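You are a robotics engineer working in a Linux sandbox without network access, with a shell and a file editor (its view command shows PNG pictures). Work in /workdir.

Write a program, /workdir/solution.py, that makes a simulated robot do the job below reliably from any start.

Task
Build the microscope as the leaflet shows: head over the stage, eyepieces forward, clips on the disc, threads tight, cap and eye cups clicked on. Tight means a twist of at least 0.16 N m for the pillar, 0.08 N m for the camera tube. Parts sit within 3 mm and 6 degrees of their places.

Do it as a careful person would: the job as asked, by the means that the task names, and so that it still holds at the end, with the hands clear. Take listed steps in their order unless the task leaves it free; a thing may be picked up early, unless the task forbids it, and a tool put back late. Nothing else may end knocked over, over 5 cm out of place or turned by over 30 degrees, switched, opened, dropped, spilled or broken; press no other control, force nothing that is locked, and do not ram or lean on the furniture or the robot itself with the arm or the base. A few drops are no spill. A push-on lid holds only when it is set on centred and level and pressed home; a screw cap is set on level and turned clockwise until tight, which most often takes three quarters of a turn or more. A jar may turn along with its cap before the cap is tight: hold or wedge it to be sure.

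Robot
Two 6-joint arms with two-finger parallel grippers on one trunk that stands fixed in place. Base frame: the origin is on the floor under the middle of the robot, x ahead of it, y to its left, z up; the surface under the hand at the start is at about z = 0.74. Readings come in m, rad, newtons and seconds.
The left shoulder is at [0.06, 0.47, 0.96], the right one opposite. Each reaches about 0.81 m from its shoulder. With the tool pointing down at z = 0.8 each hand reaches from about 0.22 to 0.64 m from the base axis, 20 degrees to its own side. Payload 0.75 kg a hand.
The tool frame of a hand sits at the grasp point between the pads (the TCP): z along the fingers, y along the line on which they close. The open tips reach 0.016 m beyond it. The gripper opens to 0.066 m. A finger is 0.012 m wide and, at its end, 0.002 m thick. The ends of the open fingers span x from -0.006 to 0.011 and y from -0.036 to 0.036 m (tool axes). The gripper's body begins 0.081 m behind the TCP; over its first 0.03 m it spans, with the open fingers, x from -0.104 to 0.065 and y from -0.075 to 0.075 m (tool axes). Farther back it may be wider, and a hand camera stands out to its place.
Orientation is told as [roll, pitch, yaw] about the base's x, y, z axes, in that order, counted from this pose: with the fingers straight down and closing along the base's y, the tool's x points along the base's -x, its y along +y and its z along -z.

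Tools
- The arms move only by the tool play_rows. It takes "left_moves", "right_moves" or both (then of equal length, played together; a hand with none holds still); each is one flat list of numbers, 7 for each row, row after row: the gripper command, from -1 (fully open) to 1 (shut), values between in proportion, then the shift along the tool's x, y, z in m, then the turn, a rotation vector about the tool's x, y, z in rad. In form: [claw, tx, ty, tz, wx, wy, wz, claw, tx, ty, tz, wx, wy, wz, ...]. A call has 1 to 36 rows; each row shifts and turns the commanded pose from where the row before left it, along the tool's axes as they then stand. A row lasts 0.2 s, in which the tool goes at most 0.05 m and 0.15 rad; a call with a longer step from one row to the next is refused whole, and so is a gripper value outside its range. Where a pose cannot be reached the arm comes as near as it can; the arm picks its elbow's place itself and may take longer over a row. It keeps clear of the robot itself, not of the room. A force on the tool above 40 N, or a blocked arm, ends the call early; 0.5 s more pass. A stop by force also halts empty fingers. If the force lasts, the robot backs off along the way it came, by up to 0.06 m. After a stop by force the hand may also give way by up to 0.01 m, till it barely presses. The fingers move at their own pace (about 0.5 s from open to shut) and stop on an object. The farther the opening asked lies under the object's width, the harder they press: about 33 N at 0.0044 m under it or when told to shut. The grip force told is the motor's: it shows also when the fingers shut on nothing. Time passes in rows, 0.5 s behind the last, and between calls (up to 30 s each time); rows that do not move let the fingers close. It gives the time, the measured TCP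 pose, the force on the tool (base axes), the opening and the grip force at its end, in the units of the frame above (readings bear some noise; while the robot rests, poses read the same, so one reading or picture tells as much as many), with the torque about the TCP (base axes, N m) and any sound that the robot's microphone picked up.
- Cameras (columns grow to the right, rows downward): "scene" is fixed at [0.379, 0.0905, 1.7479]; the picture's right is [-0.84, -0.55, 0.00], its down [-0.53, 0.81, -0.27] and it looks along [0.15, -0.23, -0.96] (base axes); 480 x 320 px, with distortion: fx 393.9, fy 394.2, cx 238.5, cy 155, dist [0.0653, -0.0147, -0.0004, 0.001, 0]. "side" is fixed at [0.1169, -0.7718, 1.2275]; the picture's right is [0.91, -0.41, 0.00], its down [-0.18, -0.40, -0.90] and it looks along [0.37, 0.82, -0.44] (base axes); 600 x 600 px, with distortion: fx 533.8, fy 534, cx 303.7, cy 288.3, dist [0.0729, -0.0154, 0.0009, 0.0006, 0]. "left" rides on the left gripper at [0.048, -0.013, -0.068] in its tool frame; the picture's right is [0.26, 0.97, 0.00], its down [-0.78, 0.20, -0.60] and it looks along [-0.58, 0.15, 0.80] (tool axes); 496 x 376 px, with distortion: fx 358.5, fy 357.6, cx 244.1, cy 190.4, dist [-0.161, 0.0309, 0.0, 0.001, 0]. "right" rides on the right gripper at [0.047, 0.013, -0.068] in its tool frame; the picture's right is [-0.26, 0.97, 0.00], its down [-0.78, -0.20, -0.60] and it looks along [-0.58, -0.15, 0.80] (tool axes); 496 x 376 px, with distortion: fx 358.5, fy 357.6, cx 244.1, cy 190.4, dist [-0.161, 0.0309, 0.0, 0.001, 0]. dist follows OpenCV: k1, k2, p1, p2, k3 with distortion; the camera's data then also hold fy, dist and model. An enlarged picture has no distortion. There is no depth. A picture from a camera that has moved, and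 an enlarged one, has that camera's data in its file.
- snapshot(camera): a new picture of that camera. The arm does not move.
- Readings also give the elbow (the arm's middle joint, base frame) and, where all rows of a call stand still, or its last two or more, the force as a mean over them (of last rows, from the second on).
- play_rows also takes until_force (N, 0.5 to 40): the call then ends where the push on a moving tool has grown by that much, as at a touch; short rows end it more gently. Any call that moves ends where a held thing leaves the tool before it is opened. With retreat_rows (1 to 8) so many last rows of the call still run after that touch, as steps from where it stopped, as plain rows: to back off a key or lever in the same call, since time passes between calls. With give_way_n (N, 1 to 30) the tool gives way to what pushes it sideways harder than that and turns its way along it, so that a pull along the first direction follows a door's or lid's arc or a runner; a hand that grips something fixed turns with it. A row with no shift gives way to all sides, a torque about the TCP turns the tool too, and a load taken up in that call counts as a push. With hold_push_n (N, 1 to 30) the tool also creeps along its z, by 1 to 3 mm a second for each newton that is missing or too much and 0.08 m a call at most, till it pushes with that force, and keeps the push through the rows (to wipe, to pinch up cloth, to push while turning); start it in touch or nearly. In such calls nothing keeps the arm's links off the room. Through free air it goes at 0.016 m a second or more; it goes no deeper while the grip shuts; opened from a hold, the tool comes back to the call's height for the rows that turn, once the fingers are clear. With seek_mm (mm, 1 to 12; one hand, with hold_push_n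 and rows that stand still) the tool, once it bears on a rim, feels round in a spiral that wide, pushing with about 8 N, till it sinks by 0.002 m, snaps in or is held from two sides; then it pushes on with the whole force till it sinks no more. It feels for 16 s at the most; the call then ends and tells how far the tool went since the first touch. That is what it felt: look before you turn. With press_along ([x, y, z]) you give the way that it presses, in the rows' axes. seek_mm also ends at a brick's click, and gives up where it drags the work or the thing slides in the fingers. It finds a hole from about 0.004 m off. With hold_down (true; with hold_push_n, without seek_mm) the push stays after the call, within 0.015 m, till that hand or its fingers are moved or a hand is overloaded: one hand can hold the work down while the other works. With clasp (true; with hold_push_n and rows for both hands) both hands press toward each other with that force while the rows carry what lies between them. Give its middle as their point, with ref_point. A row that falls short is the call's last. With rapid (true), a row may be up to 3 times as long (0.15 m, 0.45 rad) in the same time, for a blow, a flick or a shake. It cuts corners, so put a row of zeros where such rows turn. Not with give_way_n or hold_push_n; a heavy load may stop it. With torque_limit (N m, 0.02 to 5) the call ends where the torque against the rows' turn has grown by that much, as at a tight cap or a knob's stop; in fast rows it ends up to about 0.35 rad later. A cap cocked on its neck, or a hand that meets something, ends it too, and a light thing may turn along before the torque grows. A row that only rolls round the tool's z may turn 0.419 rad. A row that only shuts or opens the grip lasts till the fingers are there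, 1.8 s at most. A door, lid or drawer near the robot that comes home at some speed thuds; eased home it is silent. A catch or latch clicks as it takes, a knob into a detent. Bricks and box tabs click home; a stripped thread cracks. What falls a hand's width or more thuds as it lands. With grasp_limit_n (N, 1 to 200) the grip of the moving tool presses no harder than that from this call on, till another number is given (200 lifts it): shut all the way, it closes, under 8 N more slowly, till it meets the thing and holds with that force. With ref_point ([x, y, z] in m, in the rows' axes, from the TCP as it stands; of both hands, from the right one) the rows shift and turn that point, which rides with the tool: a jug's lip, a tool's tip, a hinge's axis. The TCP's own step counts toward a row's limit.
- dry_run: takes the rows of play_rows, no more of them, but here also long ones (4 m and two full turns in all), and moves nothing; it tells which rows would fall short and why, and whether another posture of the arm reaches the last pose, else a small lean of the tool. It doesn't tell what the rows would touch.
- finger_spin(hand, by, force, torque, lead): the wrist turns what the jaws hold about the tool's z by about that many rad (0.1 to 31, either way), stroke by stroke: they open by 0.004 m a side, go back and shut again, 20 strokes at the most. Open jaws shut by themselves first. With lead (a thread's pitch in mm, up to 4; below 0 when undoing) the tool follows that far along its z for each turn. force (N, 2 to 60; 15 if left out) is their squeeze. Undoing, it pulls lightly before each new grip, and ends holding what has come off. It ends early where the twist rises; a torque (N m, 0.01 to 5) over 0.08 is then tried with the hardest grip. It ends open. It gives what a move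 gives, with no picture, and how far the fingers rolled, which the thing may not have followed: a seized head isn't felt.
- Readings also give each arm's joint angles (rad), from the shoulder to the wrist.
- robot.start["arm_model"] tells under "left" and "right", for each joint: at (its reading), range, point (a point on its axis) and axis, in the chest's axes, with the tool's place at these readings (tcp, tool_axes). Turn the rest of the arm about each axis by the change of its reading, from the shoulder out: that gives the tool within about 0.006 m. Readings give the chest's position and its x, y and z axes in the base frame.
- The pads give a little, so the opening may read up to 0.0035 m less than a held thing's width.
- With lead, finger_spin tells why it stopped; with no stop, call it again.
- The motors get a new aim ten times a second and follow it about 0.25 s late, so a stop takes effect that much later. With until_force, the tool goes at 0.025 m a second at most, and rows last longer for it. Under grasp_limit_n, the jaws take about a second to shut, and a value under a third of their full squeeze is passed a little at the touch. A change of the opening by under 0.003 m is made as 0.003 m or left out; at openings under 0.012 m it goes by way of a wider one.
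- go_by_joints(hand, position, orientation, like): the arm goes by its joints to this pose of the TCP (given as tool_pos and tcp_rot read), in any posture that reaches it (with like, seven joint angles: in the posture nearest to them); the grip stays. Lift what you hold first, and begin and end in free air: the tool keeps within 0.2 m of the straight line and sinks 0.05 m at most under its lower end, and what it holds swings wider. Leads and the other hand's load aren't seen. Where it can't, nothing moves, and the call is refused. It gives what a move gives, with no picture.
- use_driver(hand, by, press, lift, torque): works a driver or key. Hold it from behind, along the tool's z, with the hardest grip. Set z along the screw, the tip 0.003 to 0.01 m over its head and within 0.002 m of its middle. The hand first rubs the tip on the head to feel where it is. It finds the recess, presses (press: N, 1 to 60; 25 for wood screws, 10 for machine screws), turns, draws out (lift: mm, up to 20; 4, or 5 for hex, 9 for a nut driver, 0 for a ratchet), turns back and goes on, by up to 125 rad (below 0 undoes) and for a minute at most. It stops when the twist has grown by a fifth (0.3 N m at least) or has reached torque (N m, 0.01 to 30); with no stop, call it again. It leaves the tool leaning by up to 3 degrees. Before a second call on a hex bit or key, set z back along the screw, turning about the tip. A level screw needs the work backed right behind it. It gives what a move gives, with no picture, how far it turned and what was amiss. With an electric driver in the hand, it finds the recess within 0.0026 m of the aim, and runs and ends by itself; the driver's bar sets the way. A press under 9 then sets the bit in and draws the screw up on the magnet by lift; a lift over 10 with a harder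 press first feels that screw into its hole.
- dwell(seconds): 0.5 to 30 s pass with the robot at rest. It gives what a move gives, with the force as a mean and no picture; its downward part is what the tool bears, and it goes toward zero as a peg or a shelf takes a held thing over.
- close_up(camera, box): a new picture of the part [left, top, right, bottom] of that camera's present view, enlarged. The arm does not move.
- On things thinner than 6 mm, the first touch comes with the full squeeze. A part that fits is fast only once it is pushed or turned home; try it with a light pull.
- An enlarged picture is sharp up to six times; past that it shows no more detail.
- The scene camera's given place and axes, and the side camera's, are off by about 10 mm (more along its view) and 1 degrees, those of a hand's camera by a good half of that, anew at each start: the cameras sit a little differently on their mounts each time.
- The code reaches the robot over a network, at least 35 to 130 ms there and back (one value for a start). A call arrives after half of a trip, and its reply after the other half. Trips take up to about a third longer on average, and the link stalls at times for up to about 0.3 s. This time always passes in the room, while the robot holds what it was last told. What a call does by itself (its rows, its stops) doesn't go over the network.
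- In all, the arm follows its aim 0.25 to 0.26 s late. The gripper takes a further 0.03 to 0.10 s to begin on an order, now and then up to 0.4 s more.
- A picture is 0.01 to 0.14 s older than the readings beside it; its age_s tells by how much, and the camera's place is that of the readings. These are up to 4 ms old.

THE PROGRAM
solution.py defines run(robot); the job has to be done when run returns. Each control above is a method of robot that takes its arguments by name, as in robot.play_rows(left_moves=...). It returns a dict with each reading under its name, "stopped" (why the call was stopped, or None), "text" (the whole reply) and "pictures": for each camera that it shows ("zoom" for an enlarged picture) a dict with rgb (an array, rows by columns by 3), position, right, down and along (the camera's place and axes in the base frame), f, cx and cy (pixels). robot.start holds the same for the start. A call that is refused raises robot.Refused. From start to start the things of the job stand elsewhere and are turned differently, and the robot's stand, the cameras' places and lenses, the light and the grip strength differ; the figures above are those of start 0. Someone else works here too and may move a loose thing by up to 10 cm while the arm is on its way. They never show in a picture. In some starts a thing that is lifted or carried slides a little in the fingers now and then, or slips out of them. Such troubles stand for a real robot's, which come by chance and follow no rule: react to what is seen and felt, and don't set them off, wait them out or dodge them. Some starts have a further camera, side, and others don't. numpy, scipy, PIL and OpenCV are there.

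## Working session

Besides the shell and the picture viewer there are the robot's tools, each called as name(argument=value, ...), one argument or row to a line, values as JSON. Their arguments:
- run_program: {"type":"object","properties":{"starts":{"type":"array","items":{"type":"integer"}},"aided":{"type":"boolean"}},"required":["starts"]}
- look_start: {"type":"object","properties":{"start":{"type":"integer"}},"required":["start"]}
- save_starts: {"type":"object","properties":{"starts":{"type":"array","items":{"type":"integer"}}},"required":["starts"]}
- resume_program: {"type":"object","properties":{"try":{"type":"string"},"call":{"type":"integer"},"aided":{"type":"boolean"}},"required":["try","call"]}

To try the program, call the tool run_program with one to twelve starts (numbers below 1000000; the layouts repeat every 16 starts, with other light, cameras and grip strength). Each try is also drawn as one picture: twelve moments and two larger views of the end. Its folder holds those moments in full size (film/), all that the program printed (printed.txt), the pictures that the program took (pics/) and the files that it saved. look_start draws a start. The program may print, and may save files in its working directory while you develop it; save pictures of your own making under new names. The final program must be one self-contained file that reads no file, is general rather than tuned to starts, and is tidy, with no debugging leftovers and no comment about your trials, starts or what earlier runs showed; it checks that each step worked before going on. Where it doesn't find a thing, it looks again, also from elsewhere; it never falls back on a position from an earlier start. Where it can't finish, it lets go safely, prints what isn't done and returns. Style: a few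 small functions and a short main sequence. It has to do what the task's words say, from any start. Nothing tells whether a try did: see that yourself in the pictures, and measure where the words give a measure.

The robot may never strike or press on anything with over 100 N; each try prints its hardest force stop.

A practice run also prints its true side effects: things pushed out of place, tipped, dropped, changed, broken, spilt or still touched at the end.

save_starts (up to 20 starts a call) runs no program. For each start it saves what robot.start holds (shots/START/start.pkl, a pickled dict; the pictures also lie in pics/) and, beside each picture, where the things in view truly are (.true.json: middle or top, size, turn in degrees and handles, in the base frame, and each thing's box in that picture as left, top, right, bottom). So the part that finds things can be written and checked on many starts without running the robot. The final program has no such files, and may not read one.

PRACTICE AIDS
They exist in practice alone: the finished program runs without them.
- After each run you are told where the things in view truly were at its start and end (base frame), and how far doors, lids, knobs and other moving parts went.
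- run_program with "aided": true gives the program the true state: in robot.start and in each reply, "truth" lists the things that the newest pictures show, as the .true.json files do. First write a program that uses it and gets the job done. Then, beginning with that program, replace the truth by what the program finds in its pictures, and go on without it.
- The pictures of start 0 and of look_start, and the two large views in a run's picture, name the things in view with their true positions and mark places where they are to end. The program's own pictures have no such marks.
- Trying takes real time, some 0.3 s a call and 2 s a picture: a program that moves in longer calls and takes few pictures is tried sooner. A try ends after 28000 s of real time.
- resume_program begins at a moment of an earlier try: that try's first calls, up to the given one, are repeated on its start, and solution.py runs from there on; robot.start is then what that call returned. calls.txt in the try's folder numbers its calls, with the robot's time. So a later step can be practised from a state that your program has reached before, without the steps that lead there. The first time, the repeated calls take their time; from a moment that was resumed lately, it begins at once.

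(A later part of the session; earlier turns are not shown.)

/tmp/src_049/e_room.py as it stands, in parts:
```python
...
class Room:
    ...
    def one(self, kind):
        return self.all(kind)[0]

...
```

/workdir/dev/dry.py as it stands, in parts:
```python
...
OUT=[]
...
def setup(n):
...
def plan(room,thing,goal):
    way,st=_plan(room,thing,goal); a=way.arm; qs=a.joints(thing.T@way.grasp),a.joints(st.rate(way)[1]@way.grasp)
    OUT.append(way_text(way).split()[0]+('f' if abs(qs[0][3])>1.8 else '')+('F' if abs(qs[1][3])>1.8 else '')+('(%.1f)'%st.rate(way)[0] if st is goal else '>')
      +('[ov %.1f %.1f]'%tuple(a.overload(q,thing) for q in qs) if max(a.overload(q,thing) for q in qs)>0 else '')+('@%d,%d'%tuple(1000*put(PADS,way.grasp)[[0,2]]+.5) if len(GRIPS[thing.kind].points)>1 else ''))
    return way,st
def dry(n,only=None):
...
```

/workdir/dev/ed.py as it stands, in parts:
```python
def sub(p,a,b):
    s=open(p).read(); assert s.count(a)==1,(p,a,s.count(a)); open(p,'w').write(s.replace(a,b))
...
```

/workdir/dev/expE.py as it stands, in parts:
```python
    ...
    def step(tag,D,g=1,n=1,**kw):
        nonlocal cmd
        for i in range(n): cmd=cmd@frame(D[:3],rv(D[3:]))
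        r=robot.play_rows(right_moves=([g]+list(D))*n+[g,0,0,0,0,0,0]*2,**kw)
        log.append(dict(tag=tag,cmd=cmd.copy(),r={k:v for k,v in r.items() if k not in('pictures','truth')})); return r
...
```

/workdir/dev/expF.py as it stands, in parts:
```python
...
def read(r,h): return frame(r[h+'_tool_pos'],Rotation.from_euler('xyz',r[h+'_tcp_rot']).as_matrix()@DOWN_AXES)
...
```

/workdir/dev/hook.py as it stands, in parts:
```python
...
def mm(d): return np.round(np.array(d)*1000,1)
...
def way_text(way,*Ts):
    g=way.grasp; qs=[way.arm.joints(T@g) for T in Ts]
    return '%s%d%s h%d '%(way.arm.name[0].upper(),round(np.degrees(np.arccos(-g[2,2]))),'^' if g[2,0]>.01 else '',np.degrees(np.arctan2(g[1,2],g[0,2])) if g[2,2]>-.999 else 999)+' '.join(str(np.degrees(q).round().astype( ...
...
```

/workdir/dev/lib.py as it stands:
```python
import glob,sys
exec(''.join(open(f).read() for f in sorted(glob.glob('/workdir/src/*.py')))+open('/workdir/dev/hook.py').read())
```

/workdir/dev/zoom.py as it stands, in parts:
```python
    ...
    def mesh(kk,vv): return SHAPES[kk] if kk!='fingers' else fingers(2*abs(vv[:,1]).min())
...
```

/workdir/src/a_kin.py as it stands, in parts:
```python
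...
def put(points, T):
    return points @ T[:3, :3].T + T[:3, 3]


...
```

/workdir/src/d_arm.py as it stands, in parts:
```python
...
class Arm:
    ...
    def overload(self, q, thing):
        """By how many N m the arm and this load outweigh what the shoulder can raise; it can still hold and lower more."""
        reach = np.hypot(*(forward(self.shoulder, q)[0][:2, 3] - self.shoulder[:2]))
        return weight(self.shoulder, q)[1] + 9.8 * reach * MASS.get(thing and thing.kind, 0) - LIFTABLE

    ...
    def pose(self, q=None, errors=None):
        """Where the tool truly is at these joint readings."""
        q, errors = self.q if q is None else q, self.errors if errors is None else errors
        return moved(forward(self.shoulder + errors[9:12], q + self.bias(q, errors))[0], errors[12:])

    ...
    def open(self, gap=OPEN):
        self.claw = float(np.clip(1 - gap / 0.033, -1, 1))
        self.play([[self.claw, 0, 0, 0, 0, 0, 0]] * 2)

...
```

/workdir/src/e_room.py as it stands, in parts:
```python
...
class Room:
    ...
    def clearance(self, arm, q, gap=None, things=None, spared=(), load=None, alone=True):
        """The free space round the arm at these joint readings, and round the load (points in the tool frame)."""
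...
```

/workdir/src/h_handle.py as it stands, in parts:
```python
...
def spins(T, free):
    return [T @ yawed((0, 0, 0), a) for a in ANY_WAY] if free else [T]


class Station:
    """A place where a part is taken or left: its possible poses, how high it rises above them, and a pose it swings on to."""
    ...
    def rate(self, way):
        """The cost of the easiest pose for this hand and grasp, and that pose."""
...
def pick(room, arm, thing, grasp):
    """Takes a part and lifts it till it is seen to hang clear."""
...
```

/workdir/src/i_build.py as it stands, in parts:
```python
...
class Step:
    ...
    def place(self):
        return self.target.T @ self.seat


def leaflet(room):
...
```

```bash
cd /workdir; cat dev/m14.py dev/hook.py dev/mk.sh dev/ev.sh dev/lg.sh dev/dry.py dev/dry.sh dev/ed.py; wc dev/util.py
```

```text
import builtins
def print(*a): log("PRINT",*a); builtins.print(*a)
def log(*a):
    if DEV.log is None: DEV.log=open('log.txt','w')
    builtins.print('[%d %.0fs]'%(DEV.calls,DEV.clock),*a,file=DEV.log,flush=True)
_overview=overview
def overview(room):
    v=_overview(room); cv2.imwrite('o%04d.jpg'%DEV.calls,v.rgb[:,:,::-1],[1,95]); v.id=-1; v.owner=id(v); v.fits={}
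    pickle.dump(dict(T=v.T,f=v.f,c=v.centre,err=room.scene_error,truth=DEV.truth,things=[(t.kind,t.T,t.match,t.parent and room.things.index(t.parent)) for t in room.things]),open('o%04d.pkl'%DEV.calls,'wb')); return v
_find=find
def find(view,thing,*a):
    T=thing.T.copy(); m=thing.match; r=_find(view,thing,*a)
    if T[0,3]>0: log('HUNT',thing.kind,'was %.2f'%m,r,mm(T[:3,3]),tw(twist(T,thing.T)))
    return r
_offset=offset
def offset(room,arm,step):
    m=_offset(room,arm,step); log('OFFSET',step.kind,tw(m)); return m
_close=close_on
def close_on(arm,thing,grip):
    if grip.force==200 and DEV.step is not None and DEV.step.twists: log(' stroke',len(DEV.step.twists),'%.2f'%DEV.step.twists[-1])
    return _close(arm,thing,grip)
_stroke=stroke
def stroke(room,thing,arms):
    arm,g,run=r=_stroke(room,thing,arms); log(' turn',thing.kind,arm.name,np.degrees(run[::len(run)-1]).round(),np.degrees(np.arccos(-g[2,2])).round(),'^'*int(g[2,0]>0)); return r
WANT=dict(disc=[(-28,0,22)],clip=[(-28,56,23),(-28,-56,23)],pillar=[(72,0,27)],collar=[(72,0,112)],arm=[(72,0,126)],cap=[(72,0,198)],head=[(-28,0,98)],tube=[(-12.7,0,189)],camera=[(-12.7,0,215)],
   eyepiece=[(-73,30,212),(-73,-30,212)],cup=[(-84,30,231),(-84,-30,231)])
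def verdict(room,kinds):
    tr=truth(room) if DEV.truth else []; B=next((true_pose(t)[1] for t in tr if NAME[t['name']]=='base'),None); s=''
    for t in tr if B is not None else []:
        k,T=true_pose(t)
        if k in kinds and k in WANT:
            if k in('eyepiece','cup'): T[:3,3]=t['centre']
            U=inv(B)@T; e=min((1000*U[:3,3]-w for w in WANT[k]),key=np.linalg.norm); y=np.degrees(turn_of(U[:3,:3])[2])
            s+=' %s(%.0f %.0f %.0f'%(k[:3],*e)+(' y%.0f'%(y if k!='clip' else abs(y)-90) if k not in ROUND else '')+(' t%d'%t['tilt'] if t['tilt']>2 else '')+')'
    return s.replace('-0 ','0 ').replace('-0)','0)')
_persist=persist
def persist(room,name,action,subject):
    log('==== STEP',name); DEV.step=subject if isinstance(subject,Step) else None; DEV.room=room
    _persist(room,name,action,subject)
    if DEV.step: log('TRUE',verdict(room,[subject.kind]+['head']*room.one('head').fitted),'twists',np.round(subject.twists[-4:],2))
    else: log('errors',np.degrees(subject.errors[:9]),mm(subject.errors[9:12]),tw(subject.errors[12:]),'dz',mm(room.scene_error))
    checkpoint(room,name.replace(' ','_'))
def main(robot):
    global CAMS
    CAMS=[c for c in CAMS if BLOB or c in robot.start['pictures']]; DEV.step=None
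    if not BLOB: _run(robot)
    else:
        room=restore(robot,BLOB); robot.start=dict(robot.start,pictures=robot.snapshot(camera='scene')['pictures'])
        try:
          for step in leaflet(room):
            if sum(t.kind==step.kind for t in step.target.riders)<1+step.name.startswith('right') and not(step.kind=='cup' and step.target.riders):
                persist(room,step.name,carry_out,step)
        except Trouble as e: print(e)
        wind_up(room)
    print('FINAL',verdict(DEV.room,WANT))


# ---- dev hooks
import re,pickle,time,base64,zlib
_run=run
np.set_printoptions(precision=2,suppress=True,linewidth=200)
NAME={'microscope base':'base','stage disc':'disc','stage clip':'clip','stop collar':'collar','focus arm':'arm','microscope head':'head','eyepiece':'eyepiece','microscope camera':'camera','pillar':'pillar','pillar cap':'cap','eye cup':'cup','camera tube':'tube','eyepiece rest':'rest'}
def true_pose(t):
    k=NAME[t['name']]; yaw=np.radians(t['yaw']+(0 if k=='clip' else 90)); R=rot([0,0,yaw])
    off={'clip':-0.0155,'arm':0.056,'head':0.0114}.get(k,0)
    p=np.array(t['centre'])+R@[off,0,0]; p[2]=t['foot_top_z'][0]
    return k,frame(p,R)
def true_things(truth):
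    B=[true_pose(t) for t in truth if t['name'] in NAME]
    for k,T in list(B):
        if k in('camera','pillar'): U=T.copy(); U[2,3]=0.74; B.append(({'camera':'cradle','pillar':'foot'}[k],U))
    return [Thing(k,T) for k,T in B]
class DEV: calls=0; n=0; fits=[]; log=None; clock=0; truth=None
def log(*a):
    if DEV.log is None: DEV.log=open('log.txt','w')
    print('[%d %.0fs]'%(DEV.calls,DEV.clock),*a,file=DEV.log,flush=True)
def mm(d): return np.round(np.array(d)*1000,1)
def tw(d): return np.round(np.array(d)*[1e3,1e3,1e3,57.3,57.3,57.3],1)
class Spy:
    Refused=None
    def __init__(s,r): s.r=r; s.start=r.start; s.Refused=r.Refused
    def __getattr__(s,k):
        f=getattr(s.r,k)
        def g(**kw):
            r=f(**kw); DEV.calls+=1; DEV.clock=r.get('clock',DEV.clock)
            if r.get('truth'): DEV.truth=r['truth']
            if r['stopped']: log('STOPPED',k,r['stopped'])
            for l in r['text'].split('\n'):
                if not re.match(r'(clock|(left|right)_[a-z_ ]+|chest [a-z]+):|.*joints allow|stops so far|stopped in',l) and k in('play_rows','dwell','finger_spin'): log('TEXT',l[:200])
            return r
        return g
def draw(view,scene,others=(),k=1,gam=0.6):
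    im=cv2.resize((255*(view.rgb[:,:,::-1]/255.)**gam).astype(np.uint8),None,fx=k,fy=k,interpolation=cv2.INTER_CUBIC)
    for i,(m,T) in enumerate(scene):
        P=outline(view,m,T,[*scene,*others],500)[0]
        for u,v in (view.pixels(put(P,T))+0.5)*k-0.5:
            u,v=int(round(u)),int(round(v)); im[v:v+k,u:u+k]=[(0,0,255),(0,255,0),(255,0,255),(255,255,0)][i%4]
    return im
def kind_of(m): return next((k for k,v in SHAPES.items() if v is m),'fingers')
_fit=fit
def fit(view,mesh,T,prior,spread,others=(),reaches=(8,6,4,3,2,2,1.5,1.5)):
    U,q=_fit(view,mesh,T,prior,spread,others,reaches)
    if not hasattr(view,'id') or view.owner!=id(view): view.id=DEV.n; DEV.n+=1; view.owner=id(view); view.fits={}; view.call=DEV.calls; DEV.fits.append(view)
    k=kind_of(mesh); view.fits[k]=(mesh,U,q,others,prior,spread)
    return U,q
_search=search
def search(view,mesh,starts,spread,others,span):
    old=getattr(view,'best',{}).get(kind_of(mesh)); T,q=_search(view,mesh,starts,spread,others,span)
    new=(mesh,T,q,others,starts[0],spread); view.best=getattr(view,'best',{})
    view.fits[kind_of(mesh)]=view.best[kind_of(mesh)]=new if old is None or q>old[2]+.08 else old
    return T,q
def dump():
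    out=[]
    for v in DEV.fits:
        im=draw(v,[f[:2] for f in v.fits.values()],list(v.fits.values())[0][3])
        cv2.putText(im,'%d c%d '%(v.id,v.call)+' '.join('%s %.2f'%(k,f[2]) for k,f in v.fits.items()),(3,12),0,0.45,(0,255,255),1)
        cv2.imwrite('v%03d.jpg'%v.id,im,[1,92])
        out.append(dict(id=v.id,call=v.call,rgb=cv2.imencode('.png',v.rgb)[1],T=v.T,f=v.f,c=v.centre,fits={k:(f[1],f[2],[(kind_of(m),T,m.v if kind_of(m)=='fingers' else None) for m,T in f[3]],f[4],f[5]) for k,f in v.fits.items()}))
    pickle.dump(out,open('views.pkl','wb'))
def checkpoint(room,name):
    idx=lambda t:None if t is None else room.things.index(t)
    st=dict(calls=DEV.calls,edges=(room.right_edge,room.left_edge,room.scene_error),things=[(t.kind,t.T,idx(t.parent),{k:v for k,v in t.__dict__.items() if k not in('kind','T','mesh','parent','riders')}) for t in room.things],
        arms=[({k:v for k,v in a.__dict__.items() if k not in('robot','held','reply','last_view')},idx(a.held)) for a in room.arms])
    pickle.dump(st,open('cp_%s.pkl'%name,'wb')); log('CHECKPOINT',name,'call',DEV.calls)
def restore(robot,blob):
    st=pickle.loads(zlib.decompress(base64.b64decode(blob))); room=Room.__new__(Room); room.robot=robot; DEV.calls=st['calls']; room.right_edge,room.left_edge,room.scene_error=(*st['edges'],0)[:3]
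    room.things=[Thing(k,T) for k,T,p,d in st['things']]
    for t,(k,T,p,d) in zip(room.things,st['things']):
        t.__dict__.update(d)
        if p is not None: t.join(room.things[p])
    room.arms=[]
    for d,h in st['arms']:
        a=Arm.__new__(Arm); a.__dict__.update(d); a.robot=robot; a.reply=dict(clock=0,stopped=None); a.last_view=View(dict(right=[1,0,0],down=[0,1,0],along=[0,0,1],position=[0,0,0],f=310,cx=247.5,cy=187,rgb=np.zeros((375,496,3),np.uint8))); a.held=None if h is None else room.things[h]; room.arms.append(a)
    return room
def truth(room):
    "fresh truth from the scene and side cameras"
    out={}
    for c in('scene','side'):
        if c in CAMS:
            for t in room.robot.snapshot(camera=c).get('truth',[]):
                if t['name'] in NAME: out.setdefault(next((k for k in out if k[0]==NAME[t['name']] and np.linalg.norm(np.subtract(k[1],t['centre']))<.004),(NAME[t['name']],tuple(t['centre']))),t)
    return list(out.values())
CAMS=('scene','side')
def run(robot):
    robot=Spy(robot)
    try: main(robot)
    except Exception as e:
        import traceback; log('CRASH',traceback.format_exc()); print('CRASH',repr(e))
    finally: dump()
_plan=plan
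def way_text(way,*Ts):
    g=way.grasp; qs=[way.arm.joints(T@g) for T in Ts]
    return '%s%d%s h%d '%(way.arm.name[0].upper(),round(np.degrees(np.arccos(-g[2,2]))),'^' if g[2,0]>.01 else '',np.degrees(np.arctan2(g[1,2],g[0,2])) if g[2,2]>-.999 else 999)+' '.join(str(np.degrees(q).round().astype(int)) for q in qs)
def plan(room,thing,goal):
    t=time.process_time(); way,st=_plan(room,thing,goal)
    log('plan',thing.kind,'direct' if st is goal else 'SPOT',way_text(way,thing.T,st.rate(way)[1]),'cost %.1f cpu %.1f'%(st.rate(way)[0],time.process_time()-t))
    return way,st
#!/bin/bash
# mk.sh main.py [checkpoint.pkl]
cd /workdir; cat src/*.py dev/hook.py dev/util.py > solution.py
if [ -n "$2" ]; then python - "$2" >> solution.py <<'P'
import sys,base64,zlib,pickle
b=open(sys.argv[1],'rb').read(); print('BLOB=%r'%base64.b64encode(zlib.compress(b))); print('call',pickle.loads(b)['calls'],file=sys.stderr)
P
else echo 'BLOB=None' >> solution.py; fi
cat dev/$1 >> solution.py; python -m py_compile solution.py
#!/bin/bash
# ev.sh run : key events of each start
for d in /workdir/runs/$1*; do echo "## $(basename $d)"; awk '/==== STEP/{s=$0; sub(/.*STEP /,"",s)} /PRINT|MOVED|STOPPED|TEXT|CRASH|^[A-Za-z]*Error|FINISHED|FINAL/{l=$0; gsub(/  +/," ",l); gsub(/; the commanded.*/,"",l); gsub(/play_rows stopped in /,"",l); if(l!~/heard: snap|^ *(raise|except)|Traceback/) print "  " substr(l,1,'${2:-120}') " <" s ">"}' $d/log.txt | uniq -f2; done
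#!/bin/bash
# lg.sh run [from-pattern] : condensed log
f=$(ls -d /workdir/runs/$1* | head -1)/log.txt
sed -n "/${2:-.}/,\$p" $f | grep -v "run_up off\|^ *File\|^    \|CHECKPOINT" | sed 's/  */ /g; s/\[ /[/g' | cut -c1-${3:-150}
# kinematic dry run of the whole job with perfect sensing: python dev/dry.py layouts...
exec(open('/workdir/dev/cover.py').read().split("def setup")[0])
import builtins
OUT=[]
def log(*a): pass
def print(*a): OUT.append('!!'+' '.join(map(str,a)))
def setup(n):
    room=Room(Fake(n)); tr={}; room.robot.Refused=KeyError
    for f in glob.glob('/workdir/shots/%d/pics/*.true.json'%n):
        j=json.load(open(f)); j=j if isinstance(j,list) else j.get('things',j.get('truth'))
        for t in j:
            if t['name'] in NAME: tr[(t['name'],tuple(t['centre']))]=t
    room.things=true_things(tr.values())
    if not room.all('rest'):
        e=sorted(room.all('eyepiece')+room.all('clip'),key=lambda t:t.T[1,3]); d=(e[-1].T-e[0].T)[:3,3]; room.things.append(Thing('rest',yawed((*e[0].T[:2,3],.74),np.arctan2(-d[0],d[1]))@frame((0,.079,0))))
    room.things=[t for t in room.things if t.kind not in('eyepiece','clip')]
    for k,p,h in HOLDERS['rest']: room.things.append(Thing(k,room.one('rest').T@yawed(p,h))); room.things[-1].join(room.one('rest'))
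    room.one('pillar').join(room.one('foot')); room.one('camera').join(room.one('cradle'))
    room.left_edge=max(.18,room.one('head').T[1,3]+.055); room.right_edge=min(t.T[1,3] for t in room.things)
    for a in room.arms: a.q=room.home(a); a.reading=a.aim=a.pose(); a.reply=dict(clock=n,stopped=None)
    return room
def setq(s,q):
    if q is None: raise Trouble('dry: out of reach')
    s.q=q; s.reading=s.aim=s.pose(); s.reply['clock']+=1
def follow(s,path,**k):
    if s.held is not None and MASS.get(s.held.kind,0)>.2:
        lean=max(np.degrees(np.arccos(min(1,(s.pose(q)@s.hold)[2,2]))) for q in path); ov=max([s.overload(b,s.held) for a,b in zip([s.q]+path,path) if b[1]<a[1]-1e-4]+[-9])
        if lean>12: OUT.append('lean%d'%lean)
        if ov>.45: OUT.append('raise%.2f'%ov)
    setq(s,path[-1]); return True
Arm.follow=follow
def feed(s,goal,point=None,short=0,pace=0): setq(s,s.joints(shifted(goal,-short*s.course[0]))); return short*s.course[0]
def drive(s,d,depth,force,goal=None,shakes=0):
    if force>=25: s.sounds+=1; return 0
    depth=min(depth,.002) if force==2 else depth-.001
    setq(s,s.joints(shifted(s.pose(),d*depth))); return depth
Arm.feed,Arm.drive,Arm.jump=feed,drive,lambda s,q:setq(s,q)
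def _open(s,gap=OPEN): s.gap=gap
Arm.open=_open
def close_on(arm,thing,grip):
    arm.gap=grip.width; DEV.k=getattr(DEV,'k',0)+1 if grip.force==200 else 0; arm.torque=np.array([0,0,1.*(DEV.k>5)]); arm.force=np.zeros(3)
def look(s): v=copy.copy(s.last_view); v.T=s.pose()@s.mount; return v
Arm.look=look
def locate(*a,**k): return 1
def check_hold(*a,**k): return 1
def offset(room,arm,step): step.thing.T=step.place(); return np.zeros(6)
def review(room): return []
def plan(room,thing,goal):
    way,st=_plan(room,thing,goal); a=way.arm; qs=a.joints(thing.T@way.grasp),a.joints(st.rate(way)[1]@way.grasp)
    OUT.append(way_text(way).split()[0]+('f' if abs(qs[0][3])>1.8 else '')+('F' if abs(qs[1][3])>1.8 else '')+('(%.1f)'%st.rate(way)[0] if st is goal else '>')
      +('[ov %.1f %.1f]'%tuple(a.overload(q,thing) for q in qs) if max(a.overload(q,thing) for q in qs)>0 else '')+('@%d,%d'%tuple(1000*put(PADS,way.grasp)[[0,2]]+.5) if len(GRIPS[thing.kind].points)>1 else ''))
    return way,st
def dry(n,only=None):
    room=setup(n); t0=time.time()
    for step in leaflet(room):
        OUT.append('| '+step.kind[:3]); DEV.k=0
        if only is None or step.kind in only:
            try: persist(room,step.name,carry_out,step); continue
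            except Trouble as e: OUT.append('FAILED')
        for a in room.arms: a.held=None; a.gap=OPEN; setq(a,room.home(a))
        t=step.thing or next(t for t in room.all(step.kind) if not t.fitted); t.move_to(step.place()); t.join(step.target)
        if OUT[-1]!='FAILED': OUT.pop()
    builtins.print(n,' '.join(OUT),'%.0fs'%(time.time()-t0),flush=True); OUT.clear()
if __name__=='__main__':
    only=[a for a in sys.argv[1:] if not a.isdigit()] or None
    for n in sys.argv[1:]:
        if n.isdigit(): dry(int(n),only)
#!/bin/bash
cd /workdir; export OMP_NUM_THREADS=1 OPENBLAS_NUM_THREADS=1
python dev/dry.py 0 1 2 3 4 5 6 7 "$@" > /tmp/dry_a.txt 2>&1 & python dev/dry.py 8 9 10 11 12 13 14 15 "$@" > /tmp/dry_b.txt 2>&1; wait; cat /tmp/dry_a.txt /tmp/dry_b.txt
def sub(p,a,b):
    s=open(p).read(); assert s.count(a)==1,(p,a,s.count(a)); open(p,'w').write(s.replace(a,b))
def between(p,a,b,new):
    s=open(p).read(); i=s.index(a); j=s.index(b,i) if b else len(s); open(p,'w').write(s[:i]+new+s[j:])
  56  184 3268 dev/util.py
```

```bash
cd /workdir; cat dev/util.py; python - <<'E'
import sys; sys.path.insert(0,'dev')
from ed import *
sub('dev/dry.py',"Arm.open=_open\n","Arm.open=_open\nArm.shut=lambda s,force:None\n")
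E
time timeout 570 bash dev/dry.sh
```

```text
_locate=locate
def locate(room,arm,thing,view,*a):
    T=thing.T.copy(); q=_locate(room,arm,thing,view,*a)
    if arm is not None: log(' locate',thing.kind,'v%d q%.2f'%(view.id,q),tw(twist(T,thing.T)),'at',mm(thing.T[:3,3]))
    return q
_ch=check_hold
def check_hold(room,arm,view,*a):
    T=arm.pose()@arm.hold; r=_ch(room,arm,view,*a); log(' hold',arm.held.kind,'v%d q%.2f'%(view.id,view.fits[arm.held.kind][2]),tw(twist(T,arm.pose()@arm.hold)),'gap',mm(arm.gap),''if r else'UNSEEN'); return r
_feed=Arm.feed
def feed(s,goal,*a,**k):
    c=DEV.calls; r=_feed(s,goal,*a,**k); log(' feed',DEV.calls-c,'miss',mm(r),tw(twist(s.pose(),goal))[3:],'F',s.force); return r
Arm.feed=feed
_drive=Arm.drive
def drive(s,direction,depth,force,*a,**k):
    c=DEV.calls; T=s.pose(); h=s.sounds; r=_drive(s,direction,depth,force,*a,**k); log(' drive',DEV.calls-c,'of',mm(depth),force,'N got',mm(r),tw(twist(T,s.pose())),'F',s.force,'CLICK'*(s.sounds>h)); return r
Arm.drive=drive
def show(room,*kinds):
    for t in truth(room):
        if NAME[t['name']] in kinds:
            k,T=true_pose(t); log('  TRUE',k,mm(T[:3,3]),'yaw',(t['yaw']+90),'tilt',t['tilt'],'z',t['foot_top_z'])
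def peek(room,p,tag,half=60):
    if 'side' not in CAMS: return
    s=room.side; d=np.array(p)-s['position']; z=d@s['along']; u=s['cx']+s['f']*(d@s['right'])/z; v=s['cy']+s['f']*(d@s['down'])/z
    im=room.robot.close_up(camera='side',box=[int(a) for a in(u-half,v-half,u+half,v+half)])['pictures']['zoom']['rgb']
    cv2.imwrite('p%04d_%s.jpg'%(DEV.calls,tag),im[:,:,::-1])
def begin(robot,both=True):
    global CAMS
    if BLOB: room=restore(robot,BLOB); room.side=robot.snapshot(camera='side')['pictures']['side']; return room
    CAMS=[c for c in CAMS if c in robot.start['pictures']]
    room=Room(robot); room.side=robot.start['pictures'].get('side')
    for a in room.arms: a.jump(room.home(a))
    room.things=true_things(truth(room)); log([t.kind for t in room.things])
    if not room.all('rest'):
        e=sorted(room.all('eyepiece')+room.all('clip'),key=lambda t:t.T[1,3]); d=(e[-1].T-e[0].T)[:3,3]; T=yawed((*e[0].T[:2,3],.74),np.arctan2(-d[0],d[1]))@frame((0,.079,0)); room.things.append(Thing('rest',T))
    room.left_edge=max(.18,room.one('head').T[1,3]+.055); room.right_edge=min(t.T[1,3] for t in room.things)
    for a in room.arms[::-1]:
        calibrate(room,a); log('errors',np.degrees(a.errors[:9]),mm(a.errors[9:12]),tw(a.errors[12:]))
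        if a.name=='left': room.park(a)
    checkpoint(room,'cal'); return room
def M(x=0,y=0,z=0,yaw=0): return yawed(np.array([x,y,z])/1000,np.radians(yaw))
_ru=Arm.run_up
def run_up(s,goal,direction,distance,*a):
    r=_ru(s,goal,direction,distance,*a); log(' run_up off',mm(s.pose()[:3,3]-(goal[:3,3]-distance*s.course[0])),'F',s.force); return r
Arm.run_up=run_up
_route=route
def route(*a):
    t=time.process_time(); r=_route(*a); t=time.process_time()-t
    if t>4: log(' route',r and len(r),'cpu %.1f'%t)
    return r
TRACE=[]
_play=Arm.play
def play(s,rows,**o):
    r=_play(s,rows,**o); TRACE.append((DEV.calls,DEV.clock,s.name,len(rows),inverse(s.shoulder,s.aim,s.q),s.q,s.pose(),s.force,s.torque,s.gap,s.held and s.held.kind)); return r
Arm.play=play
_dump=dump
def dump(): _dump(); pickle.dump(TRACE,open('trace.pkl','wb'))
real	9m30.004s
user	0m0.002s
sys	0m0.002s
```

```bash
cd /workdir; cat /tmp/dry_a.txt /tmp/dry_b.txt; pgrep -af dry.py
```

```text
0 | dis R30^(1.1) | cli L40^(1.3) | cli R10(0.8) | pil L70^>[ov 1.0 -4.1]@0,150 lean13 R50^(1.1)@0,72 lean14 | col R40^(2.3) | arm R45^(3.2)[ov -0.8 0.3] | cap R40^(1.9) | hea L25^>[ov 2.1 -0.1]@19,80 raise2.04 lean14 R30(2.5)[ov -0.8 1.0]@19,80 lean12 | tub R40^(1.1) | cam R50^(1.0) | eye R20^(0.9) | eye R0(0.7) | cup R30^(0.9) | cup R20^(0.8) 183s
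1 | dis R20^(1.0) | cli R20^(1.5) | cli R20^(0.9) | pil L50^>[ov 0.0 -2.7]@0,72 R50^(1.0)@0,72 | col R30^(3.2) | arm R50^(1.3) | cap R40^(1.3) | hea L15>[ov 1.3 -0.5]@12,70 raise1.22 R20(2.0)[ov -0.2 0.7]@12,70 lean13 | tub R40^(1.0) | cam R50^(0.9) | eye R10(0.7) | eye R0(0.6) | cup R30^(0.8) | cup R20^(0.7) 120s
2 | dis L30^(1.2) | cli L30^(1.0) | cli L40^(1.6) | pil L60^(1.4)[ov 0.8 -0.2]@0,150 lean14 | col L40(3.1) | arm R30^> L55(2.4)[ov 1.2 0.5] lean18 | cap L40> L50(1.2) | hea L35(2.4)[ov 1.1 1.1]@19,80 raise1.04 | tub L30^(1.8) | cam R50^(2.6) | eye L0(0.7) | eye L10(0.8) | cup R40^(1.2) | cup R40^(0.9) 121s
8 | dis R30^(1.1) | cli L40^(1.3) | cli R20^(1.1) | pil L50^>[ov 0.8 -1.6]@0,72 lean23 R50^(1.6)[ov -2.8 0.2]@0,72 | col L30^> R50(1.5) | arm R25^> R55^(2.2)[ov -0.8 0.6] lean14 | cap R50(1.2) | hea L15>[ov 1.6 0.2]@12,70 raise1.54 R30(2.5)[ov -1.2 1.2]@19,80 lean20 | tub R40^(1.1) | cam R50^(1.0) | eye R20^(0.8) | eye R0(0.6) | cup R20^(0.8) | cup R20^(0.7) 160s
9 | dis R30^(1.2) | cli L30^(1.2) | cli R20^(1.1) | pil L60^>[ov 1.1 -4.2]@0,150 !!pillar: no free way for the left arm !!pillar: no free way for the left arm !!pillar: no free way for the left arm !!pillar: no free way for the left arm !!pillar: no free way for the left arm !!pillar: no free way for the left arm FAILED | col R30^> R50(1.5) | arm R30^> R55^(2.2)[ov -0.6 0.6] lean14 | cap R20^> R50(1.2) | hea L25^>[ov 2.1 0.0]@19,80 raise2.02 R30(2.7)[ov -1.1 1.3]@19,80 lean13 raise1.26 | tub R40^(1.2) | cam R50^(1.0) | eye R10(0.7) | eye R0(0.7) | cup R20^(0.9) | cup R0(0.7) 376s
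```

```bash
cd /workdir; cat dev/cover.py | head -30; cat > /tmp/t9.py <<'E'
import sys; sys.argv=['x']
__name__='m'
exec(open('/workdir/dev/dry.py').read())
import builtins; P=builtins.print
room=setup(9); step=[s for s in leaflet(room)][3]
for t in room.things: P(t.kind,mm(t.T[:3,3]))
th=step.thing=room.one('pillar'); th.tries=1
seat=step.place()
goal = Station(room, th, spins(seat,True), step.depth + 0.028, [step.target])
t0=time.time(); way,st=plan(room,th,goal); P(OUT,time.time()-t0,way_text(way,th.T,st.rate(way)[1]),mm(st.rate(way)[1][:3,3]))
pick(room,way.arm,th,way.grasp); a=way.arm
P(np.degrees(a.q),a.overload(a.q,th),mm(a.pose()[:3,3]))
for q3 in range(-90,91,20):
  q=a.q.copy(); q[3]+=np.radians(q3); P(q3,round(a.overload(q,th),2),mm(a.pose(q)[:3,3]),round(room.clearance(a,q,load=put(th.mesh.coarse,a.hold)),3), np.degrees(np.arccos((a.pose(q)@a.hold)[2,2])).round())
E
python /tmp/t9.py
```

```text
exec(open('dev/lib.py').read())
import json
class Fake:
    def __init__(s,n): s.start=pickle.load(open('shots/%d/start.pkl'%n,'rb'))
def M(x=0,y=0,z=0,yaw=0): return yawed(np.array([x,y,z])/1000,np.radians(yaw))
def setup(n):
    room=Room(Fake(n)); tr={}
    for f in glob.glob('shots/%d/pics/*.true.json'%n):
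        j=json.load(open(f)); j=j if isinstance(j,list) else j.get('things',j.get('truth'))
        for t in j:
            if t['name'] in NAME: tr[(t['name'],tuple(t['centre']))]=t
    room.things=true_things(tr.values())
    for a in room.arms: a.q=room.home(a); a.reading=a.pose()
    return room
def steps(room):
    o=room.one; base=o('base'); L=[('disc',base,M(-28,0,22),.003),('clip',base,M(-28,54,23,-90),.008),('clip',base,M(-28,-54,23,90),.008),('pillar',base,M(71.8,0,27),.012),
      ('collar','pillar',M(0,0,85),.086),('arm','pillar',M(0,0,99),.072),('cap','pillar',M(0,0,171),.007),('head','arm',M(-100,0,-28),.046),('tube','head',M(15.8,0,90.5),.009),('camera','tube',M(0,0,24),.02)]
    for s in (1,-1):
        U=ocular(s).copy(); U[:3,3]/=1000; L.append(('eyepiece','head',U@M(0,0,-19),.019))
    L+=[('cup','eyepiece',M(0,0,35),.008)]*2
    return L
if __name__=='__main__':
  for n in map(int,sys.argv[1:]):
    room=setup(n); out=[]; t0=time.time()
    for kind,target,seat,depth in steps(room):
        c=[t for t in room.all(kind) if t.parent is None]
        if not c: out.append(kind+':missing'); continue
        thing=c[0]
        if isinstance(target,str):
            target=[t for t in room.all(target) if not(kind=='cup' and t.riders)]
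base [543. -36. 740.]
disc [282. 118. 740.]
collar [236. -47. 740.]
arm [ 566.9 -235.9  740. ]
head [592.4 110.8 740. ]
camera [ 714. -235.  742.]
pillar [729.  84. 748.]
cap [236.  12. 740.]
cup [ 257. -251.  740.]
cup [ 380. -181.  740.]
tube [ 375. -238.  740.]
rest [366. -33. 740.]
cradle [ 714. -235.  740.]
foot [729.  84. 740.]
eyepiece [366. -52. 744.]
eyepiece [ 366. -112.  744.]
clip [366.   7. 748.]
clip [366.  53. 748.]
['L60^>[ov 1.1 -4.1]@0,150'] 71.00056433677673 L60^ h0 [ -28   73   25  -18   23 -160] [-23  39  94 -58  80 -46] [325.6 168.3 740. ]
[ -28.11   74.35   17.31  -14.06   29.31 -163.71] 1.1829776291640854 [724.5  88.  934. ]
-90 1.22 [ 694.    23.7 1052.6] 0.06 90.0
-70 1.22 [ 692.    22.  1018.7] 0.06 70.0
-50 1.21 [695.6  30.7 986.1] 0.06 50.0
-30 1.19 [704.2  48.7 958.6] 0.036 30.0
-10 1.19 [717.   73.8 939.6] 0.036 10.0
10 1.18 [732.3 102.9 931.3] 0.016 10.0
30 1.18 [748.3 132.7 934.8] -0.009 30.0
50 1.19 [763.1 159.4 949.7] -0.015 50.0
70 1.2 [774.9 179.9 974.1] -0.004 70.0
90 1.21 [ 782.2  191.7 1005.1] 0.023 90.0
```

```bash
cd /workdir; ls runs | tail -20; for d in runs/049*; do echo $d; grep -h "plan pillar" $d/log.txt | cut -c1-150; done
```

```text
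042_start13
043_start13
044_start13
045_start13
046_start13
047_start13
048_start13
049_start16
049_start17
049_start18
049_start19
049_start20
049_start21
049_start22
049_start23
049_start24
049_start25
049_start26
049_start31
050_start0
runs/049_start16
runs/049_start17
[357 428s] plan pillar direct L80^ h0 [ -19   63   60 -106   49  -51] [-55  77  29  99  31  79] cost 2.8 cpu 1.6
runs/049_start18
[245 360s] plan pillar direct L60^ h0 [ -18   69   34  -49   30 -123] [-44  58  52  63  32 102] cost 1.1 cpu 1.3
[287 446s] plan pillar direct L60^ h0 [-12  36 109 -50  81 -32] [-44  61  53  69  30  95] cost 1.1 cpu 1.8
[328 495s] plan pillar direct L60^ h0 [-13  36 109 -50  81 -32] [-44  61  53  69  30  95] cost 1.1 cpu 1.8
runs/049_start19
[243 343s] plan pillar direct L70^ h0 [-29  76  33 -79  17 -88] [-55  70  41  92  24  84] cost 2.1 cpu 1.7
runs/049_start20
[285 364s] plan pillar direct L70^ h0 [ -25   63   60 -108   28  -60] [-55  70  42  87  32  79] cost 1.7 cpu 1.9
runs/049_start21
[239 346s] plan pillar SPOT L60^ h0 [-28  67  45 -64  28 -99] [-61  60  60 -77  32 -81] cost 1.0 cpu 18.0
[271 406s] plan pillar direct R60^ h0 [25 45 91 52 85 38] [ 46  61  52 -70  41 -89] cost 1.0 cpu 1.5
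[314 461s] plan pillar direct R60^ h0 [14 49 82 59 80 47] [ 46  61  52 -70  41 -89] cost 1.0 cpu 1.7
runs/049_start22
[280 393s] plan pillar direct L70^ h0 [ -25   69   48 -104   21  -65] [-51  70  42  87  29  82] cost 1.8 cpu 1.6
runs/049_start23
[228 319s] plan pillar direct R80^ h0 [ 31  78  30 102  28  73] [  53   54   75 -105   55  -48] cost 0.8 cpu 2.1
runs/049_start24
[296 396s] plan pillar direct L70^ h0 [-22  70  45 -96  27 -74] [-49  74  33  80  28  92] cost 2.6 cpu 1.2
runs/049_start25
[229 336s] plan pillar SPOT L70^ h0 [ -23   77   26  -70   28 -102] [-38  45  92 -72  79 -45] cost 0.5 cpu 27.9
runs/049_start26
[249 338s] plan pillar direct L80^ h0 [ -21   66   55 -131   30  -44] [-50  74  35  96  35  71] cost 2.2 cpu 1.3
runs/049_start31
[215 316s] plan pillar SPOT L70^ h0 [-24  79  27 -78  29 -92] [-26  47  95 -61  86 -33] cost 0.5 cpu 28.2
```

```bash
cd /workdir; bash dev/lg.sh 049_start25 "plan pillar" 130 | head -24; cat dev/tr.py; python dev/tr.py 049_start25 255 275 | cut -c1-200
```

```text
[229 336s] plan pillar SPOT L70^ h0 [-23 77 26 -70 28 -102] [-38 45 92 -72 79 -45] cost 0.5 cpu 27.9
[232 371s] locate pillar v39 q0.45 [-0.7 1.9 -0.8 -0. -0. -0. ] at [728.3 85.9 747.2]
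[234 373s] locate pillar v40 q0.50 [-0.1 -0.6 0.1 0. -0. 0. ] at [728.2 85.4 747.3]
[243 381s] feed 8 miss [-0.5 -0.6 0.2] [-0.2 0.1 -0.5] F [-6.1 2.6 2.5]
[246 385s] hold pillar v41 q0.51 [2.2 -0.4 0.9 -0.2 -0.7 -0. ] gap 21.3
[246 385s] route None cpu 4.5
[246 385s] route None cpu 4.5
[246 385s] PRINT pillar: no free way for the left arm
[246 385s] route None cpu 4.4
[246 385s] route None cpu 4.7
[246 385s] PRINT pillar: no free way for the left arm
[246 385s] route None cpu 4.5
[246 385s] route None cpu 4.5
[246 385s] PRINT pillar: no free way for the left arm
[246 385s] route None cpu 4.3
[246 385s] route None cpu 4.4
[246 385s] PRINT pillar: no free way for the left arm
[246 385s] route None cpu 4.0
[246 385s] route None cpu 4.1
[246 385s] PRINT pillar: no free way for the left arm
[246 385s] CRASH Traceback (most recent call last):
<run_path>.Trouble: the pillar could not be fitted

[246 385s] PRINT CRASH Trouble('the pillar could not be fitted')
import pickle,sys,numpy as np
np.set_printoptions(precision=2,suppress=True,linewidth=200,floatmode='fixed',sign=' ')
T=pickle.load(open(sys.argv[1]+'/trace.pkl','rb')); a,b=int(sys.argv[2]),int(sys.argv[3])
for p,t in zip(T,T[1:]):
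    if a<=t[0]<=b: print(t[0],t[3],'dcmd',np.degrees(t[4]-p[4])[:5],'dq',np.degrees(t[5]-p[5])[:5],'q-c',np.degrees(t[5]-t[4])[:5],'dp',np.round(1e3*(t[6]-p[6])[:3,3],1),t[7].round(0))Traceback (most recent call last):
  File "/workdir/dev/tr.py", line 3, in <module>
    T=pickle.load(open(sys.argv[1]+'/trace.pkl','rb')); a,b=int(sys.argv[2]),int(sys.argv[3])
                  ~~~~^^^^^^^^^^^^^^^^^^^^^^^^^^^^^^^
FileNotFoundError: [Errno 2] No such file or directory: '049_start25/trace.pkl'
```

```bash
cd /workdir; for d in runs/049*; do echo $d; grep -h "plan head\|hold head\|PRINT head" $d/log.txt | sed 's/  */ /g' | cut -c1-130; done
```

```text
runs/049_start16
runs/049_start17
runs/049_start18
runs/049_start19
[694 945s] plan head SPOT L15^ h0 [-41 66 37 14 63 141] [-71 42 84 22 48 105] cost 0.6 cpu 5.8
[714 985s] hold head v86 q0.67 [ 0.1 -0.5 -0.1 -0.4 -0.3 0.3] gap 57.7
[717 992s] hold head v87 q0.68 [ 0.1 -0.1 -0. -0.1 -0. 0.2] gap 57.7
[729 1006s] plan head direct R25^ h0 [ 75 59 52 -26 68 -84] [ 47 49 53 -10 56 -151] cost 1.7 cpu 3.7
[752 1052s] hold head v91 q0.69 [ 0.6 0. 0. -0.1 -0.6 0.1] gap 57.7
[758 1064s] hold head v92 q0.67 [ 0.1 0.1 -0. 0.1 -0.1 -0.1] gap 57.7
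runs/049_start20
[686 892s] plan head SPOT L15^ h0 [-40 63 43 12 61 137] [-70 43 82 20 52 95] cost 0.6 cpu 6.1
[705 929s] hold head v87 q0.70 [ 1.1 -0.2 0.4 -0.1 -0.5 0. ] gap 57.8
[708 935s] hold head v88 q0.65 [ 0.1 -0.2 -0.2 -0.1 -0.2 0. ] gap 57.8
[721 949s] plan head direct R25^ h0 [ 79 57 57 -32 59 -90] [ 51 48 55 -17 51 -151] cost 1.5 cpu 3.9
[745 997s] hold head v92 q0.60 [-0.8 0.1 0.1 -0. -1. -0.6] gap 57.8
[750 1006s] hold head v93 q0.62 [-0.1 -0. -0.3 0. -0. -0.1] gap 57.8
[760 1016s] hold head v94 q0.63 [-0.1 0. -0.1 0. -0. 0. ] gap 57.8
[770 1026s] hold head v95 q0.63 [ 0. 0.1 -0.1 0. -0.1 -0. ] gap 57.8
runs/049_start21
[756 1030s] plan head SPOT L15 h0 [-48 58 53 18 62 -72] [-70 56 56 8 51 -19] cost 1.1 cpu 5.1
[774 1058s] hold head v105 q0.59 [-0.7 0.1 -0.3 0.2 0.4 -0. ] gap 57.8
[777 1064s] hold head v106 q0.70 [ 0. 0.1 0. 0. -0. 0.1] gap 57.8
[789 1078s] plan head direct R25^ h0 [ 70 52 67 -21 77 -49] [ 42 51 49 -9 57 -160] cost 1.9 cpu 3.1
[810 1116s] hold head v110 q0.76 [-0.4 1. 1.5 -0.8 -0.8 -0.5] gap 57.8
[815 1127s] hold head v111 q0.71 [ 0. -0.1 -0.2 -0. -0.1 -0. ] gap 57.8
runs/049_start22
[813 1129s] plan head SPOT L15^ h0 [-40 55 58 11 53 138] [-70 42 83 18 50 97] cost 0.6 cpu 4.8
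[833 1166s] hold head v107 q0.69 [ 0.2 -0. 0.2 -0.1 -0.3 -0.5] gap 57.9
[836 1172s] hold head v108 q0.65 [-0.1 -0. 0.1 -0.1 0. -0.2] gap 57.9
[846 1185s] plan head direct R35 h0 [ 80 57 59 -41 60 91] [ 48 51 52 -18 44 23] cost 1.9 cpu 5.2
[867 1229s] PRINT head: the head slipped out of the fingers
[878 1239s] plan head direct R25^ h0 [ 75 55 60 -29 58 -100] [ 48 56 40 -11 58 -162] cost 3.3 cpu 5.2
[892 1270s] PRINT head: the fingers did not get round the head
[902 1281s] plan head direct R30 h0 [ 76 54 63 -36 57 85] [ 48 54 44 -14 52 20] cost 2.5 cpu 4.8
[917 1307s] PRINT head: the fingers did not get round the head
[926 1314s] plan head direct R35 h0 [ 77 54 65 -43 55 90] [ 48 51 52 -19 43 24] cost 1.8 cpu 4.6
[950 1351s] hold head v121 q0.12 [0. 0. 0. 0. 0. 0.] gap 57.9
[950 1351s] PRINT head: the head is not in the hand
[951 1355s] PRINT head: the head slipped out of the fingers
runs/049_start23
runs/049_start24
runs/049_start25
runs/049_start26
runs/049_start31
```

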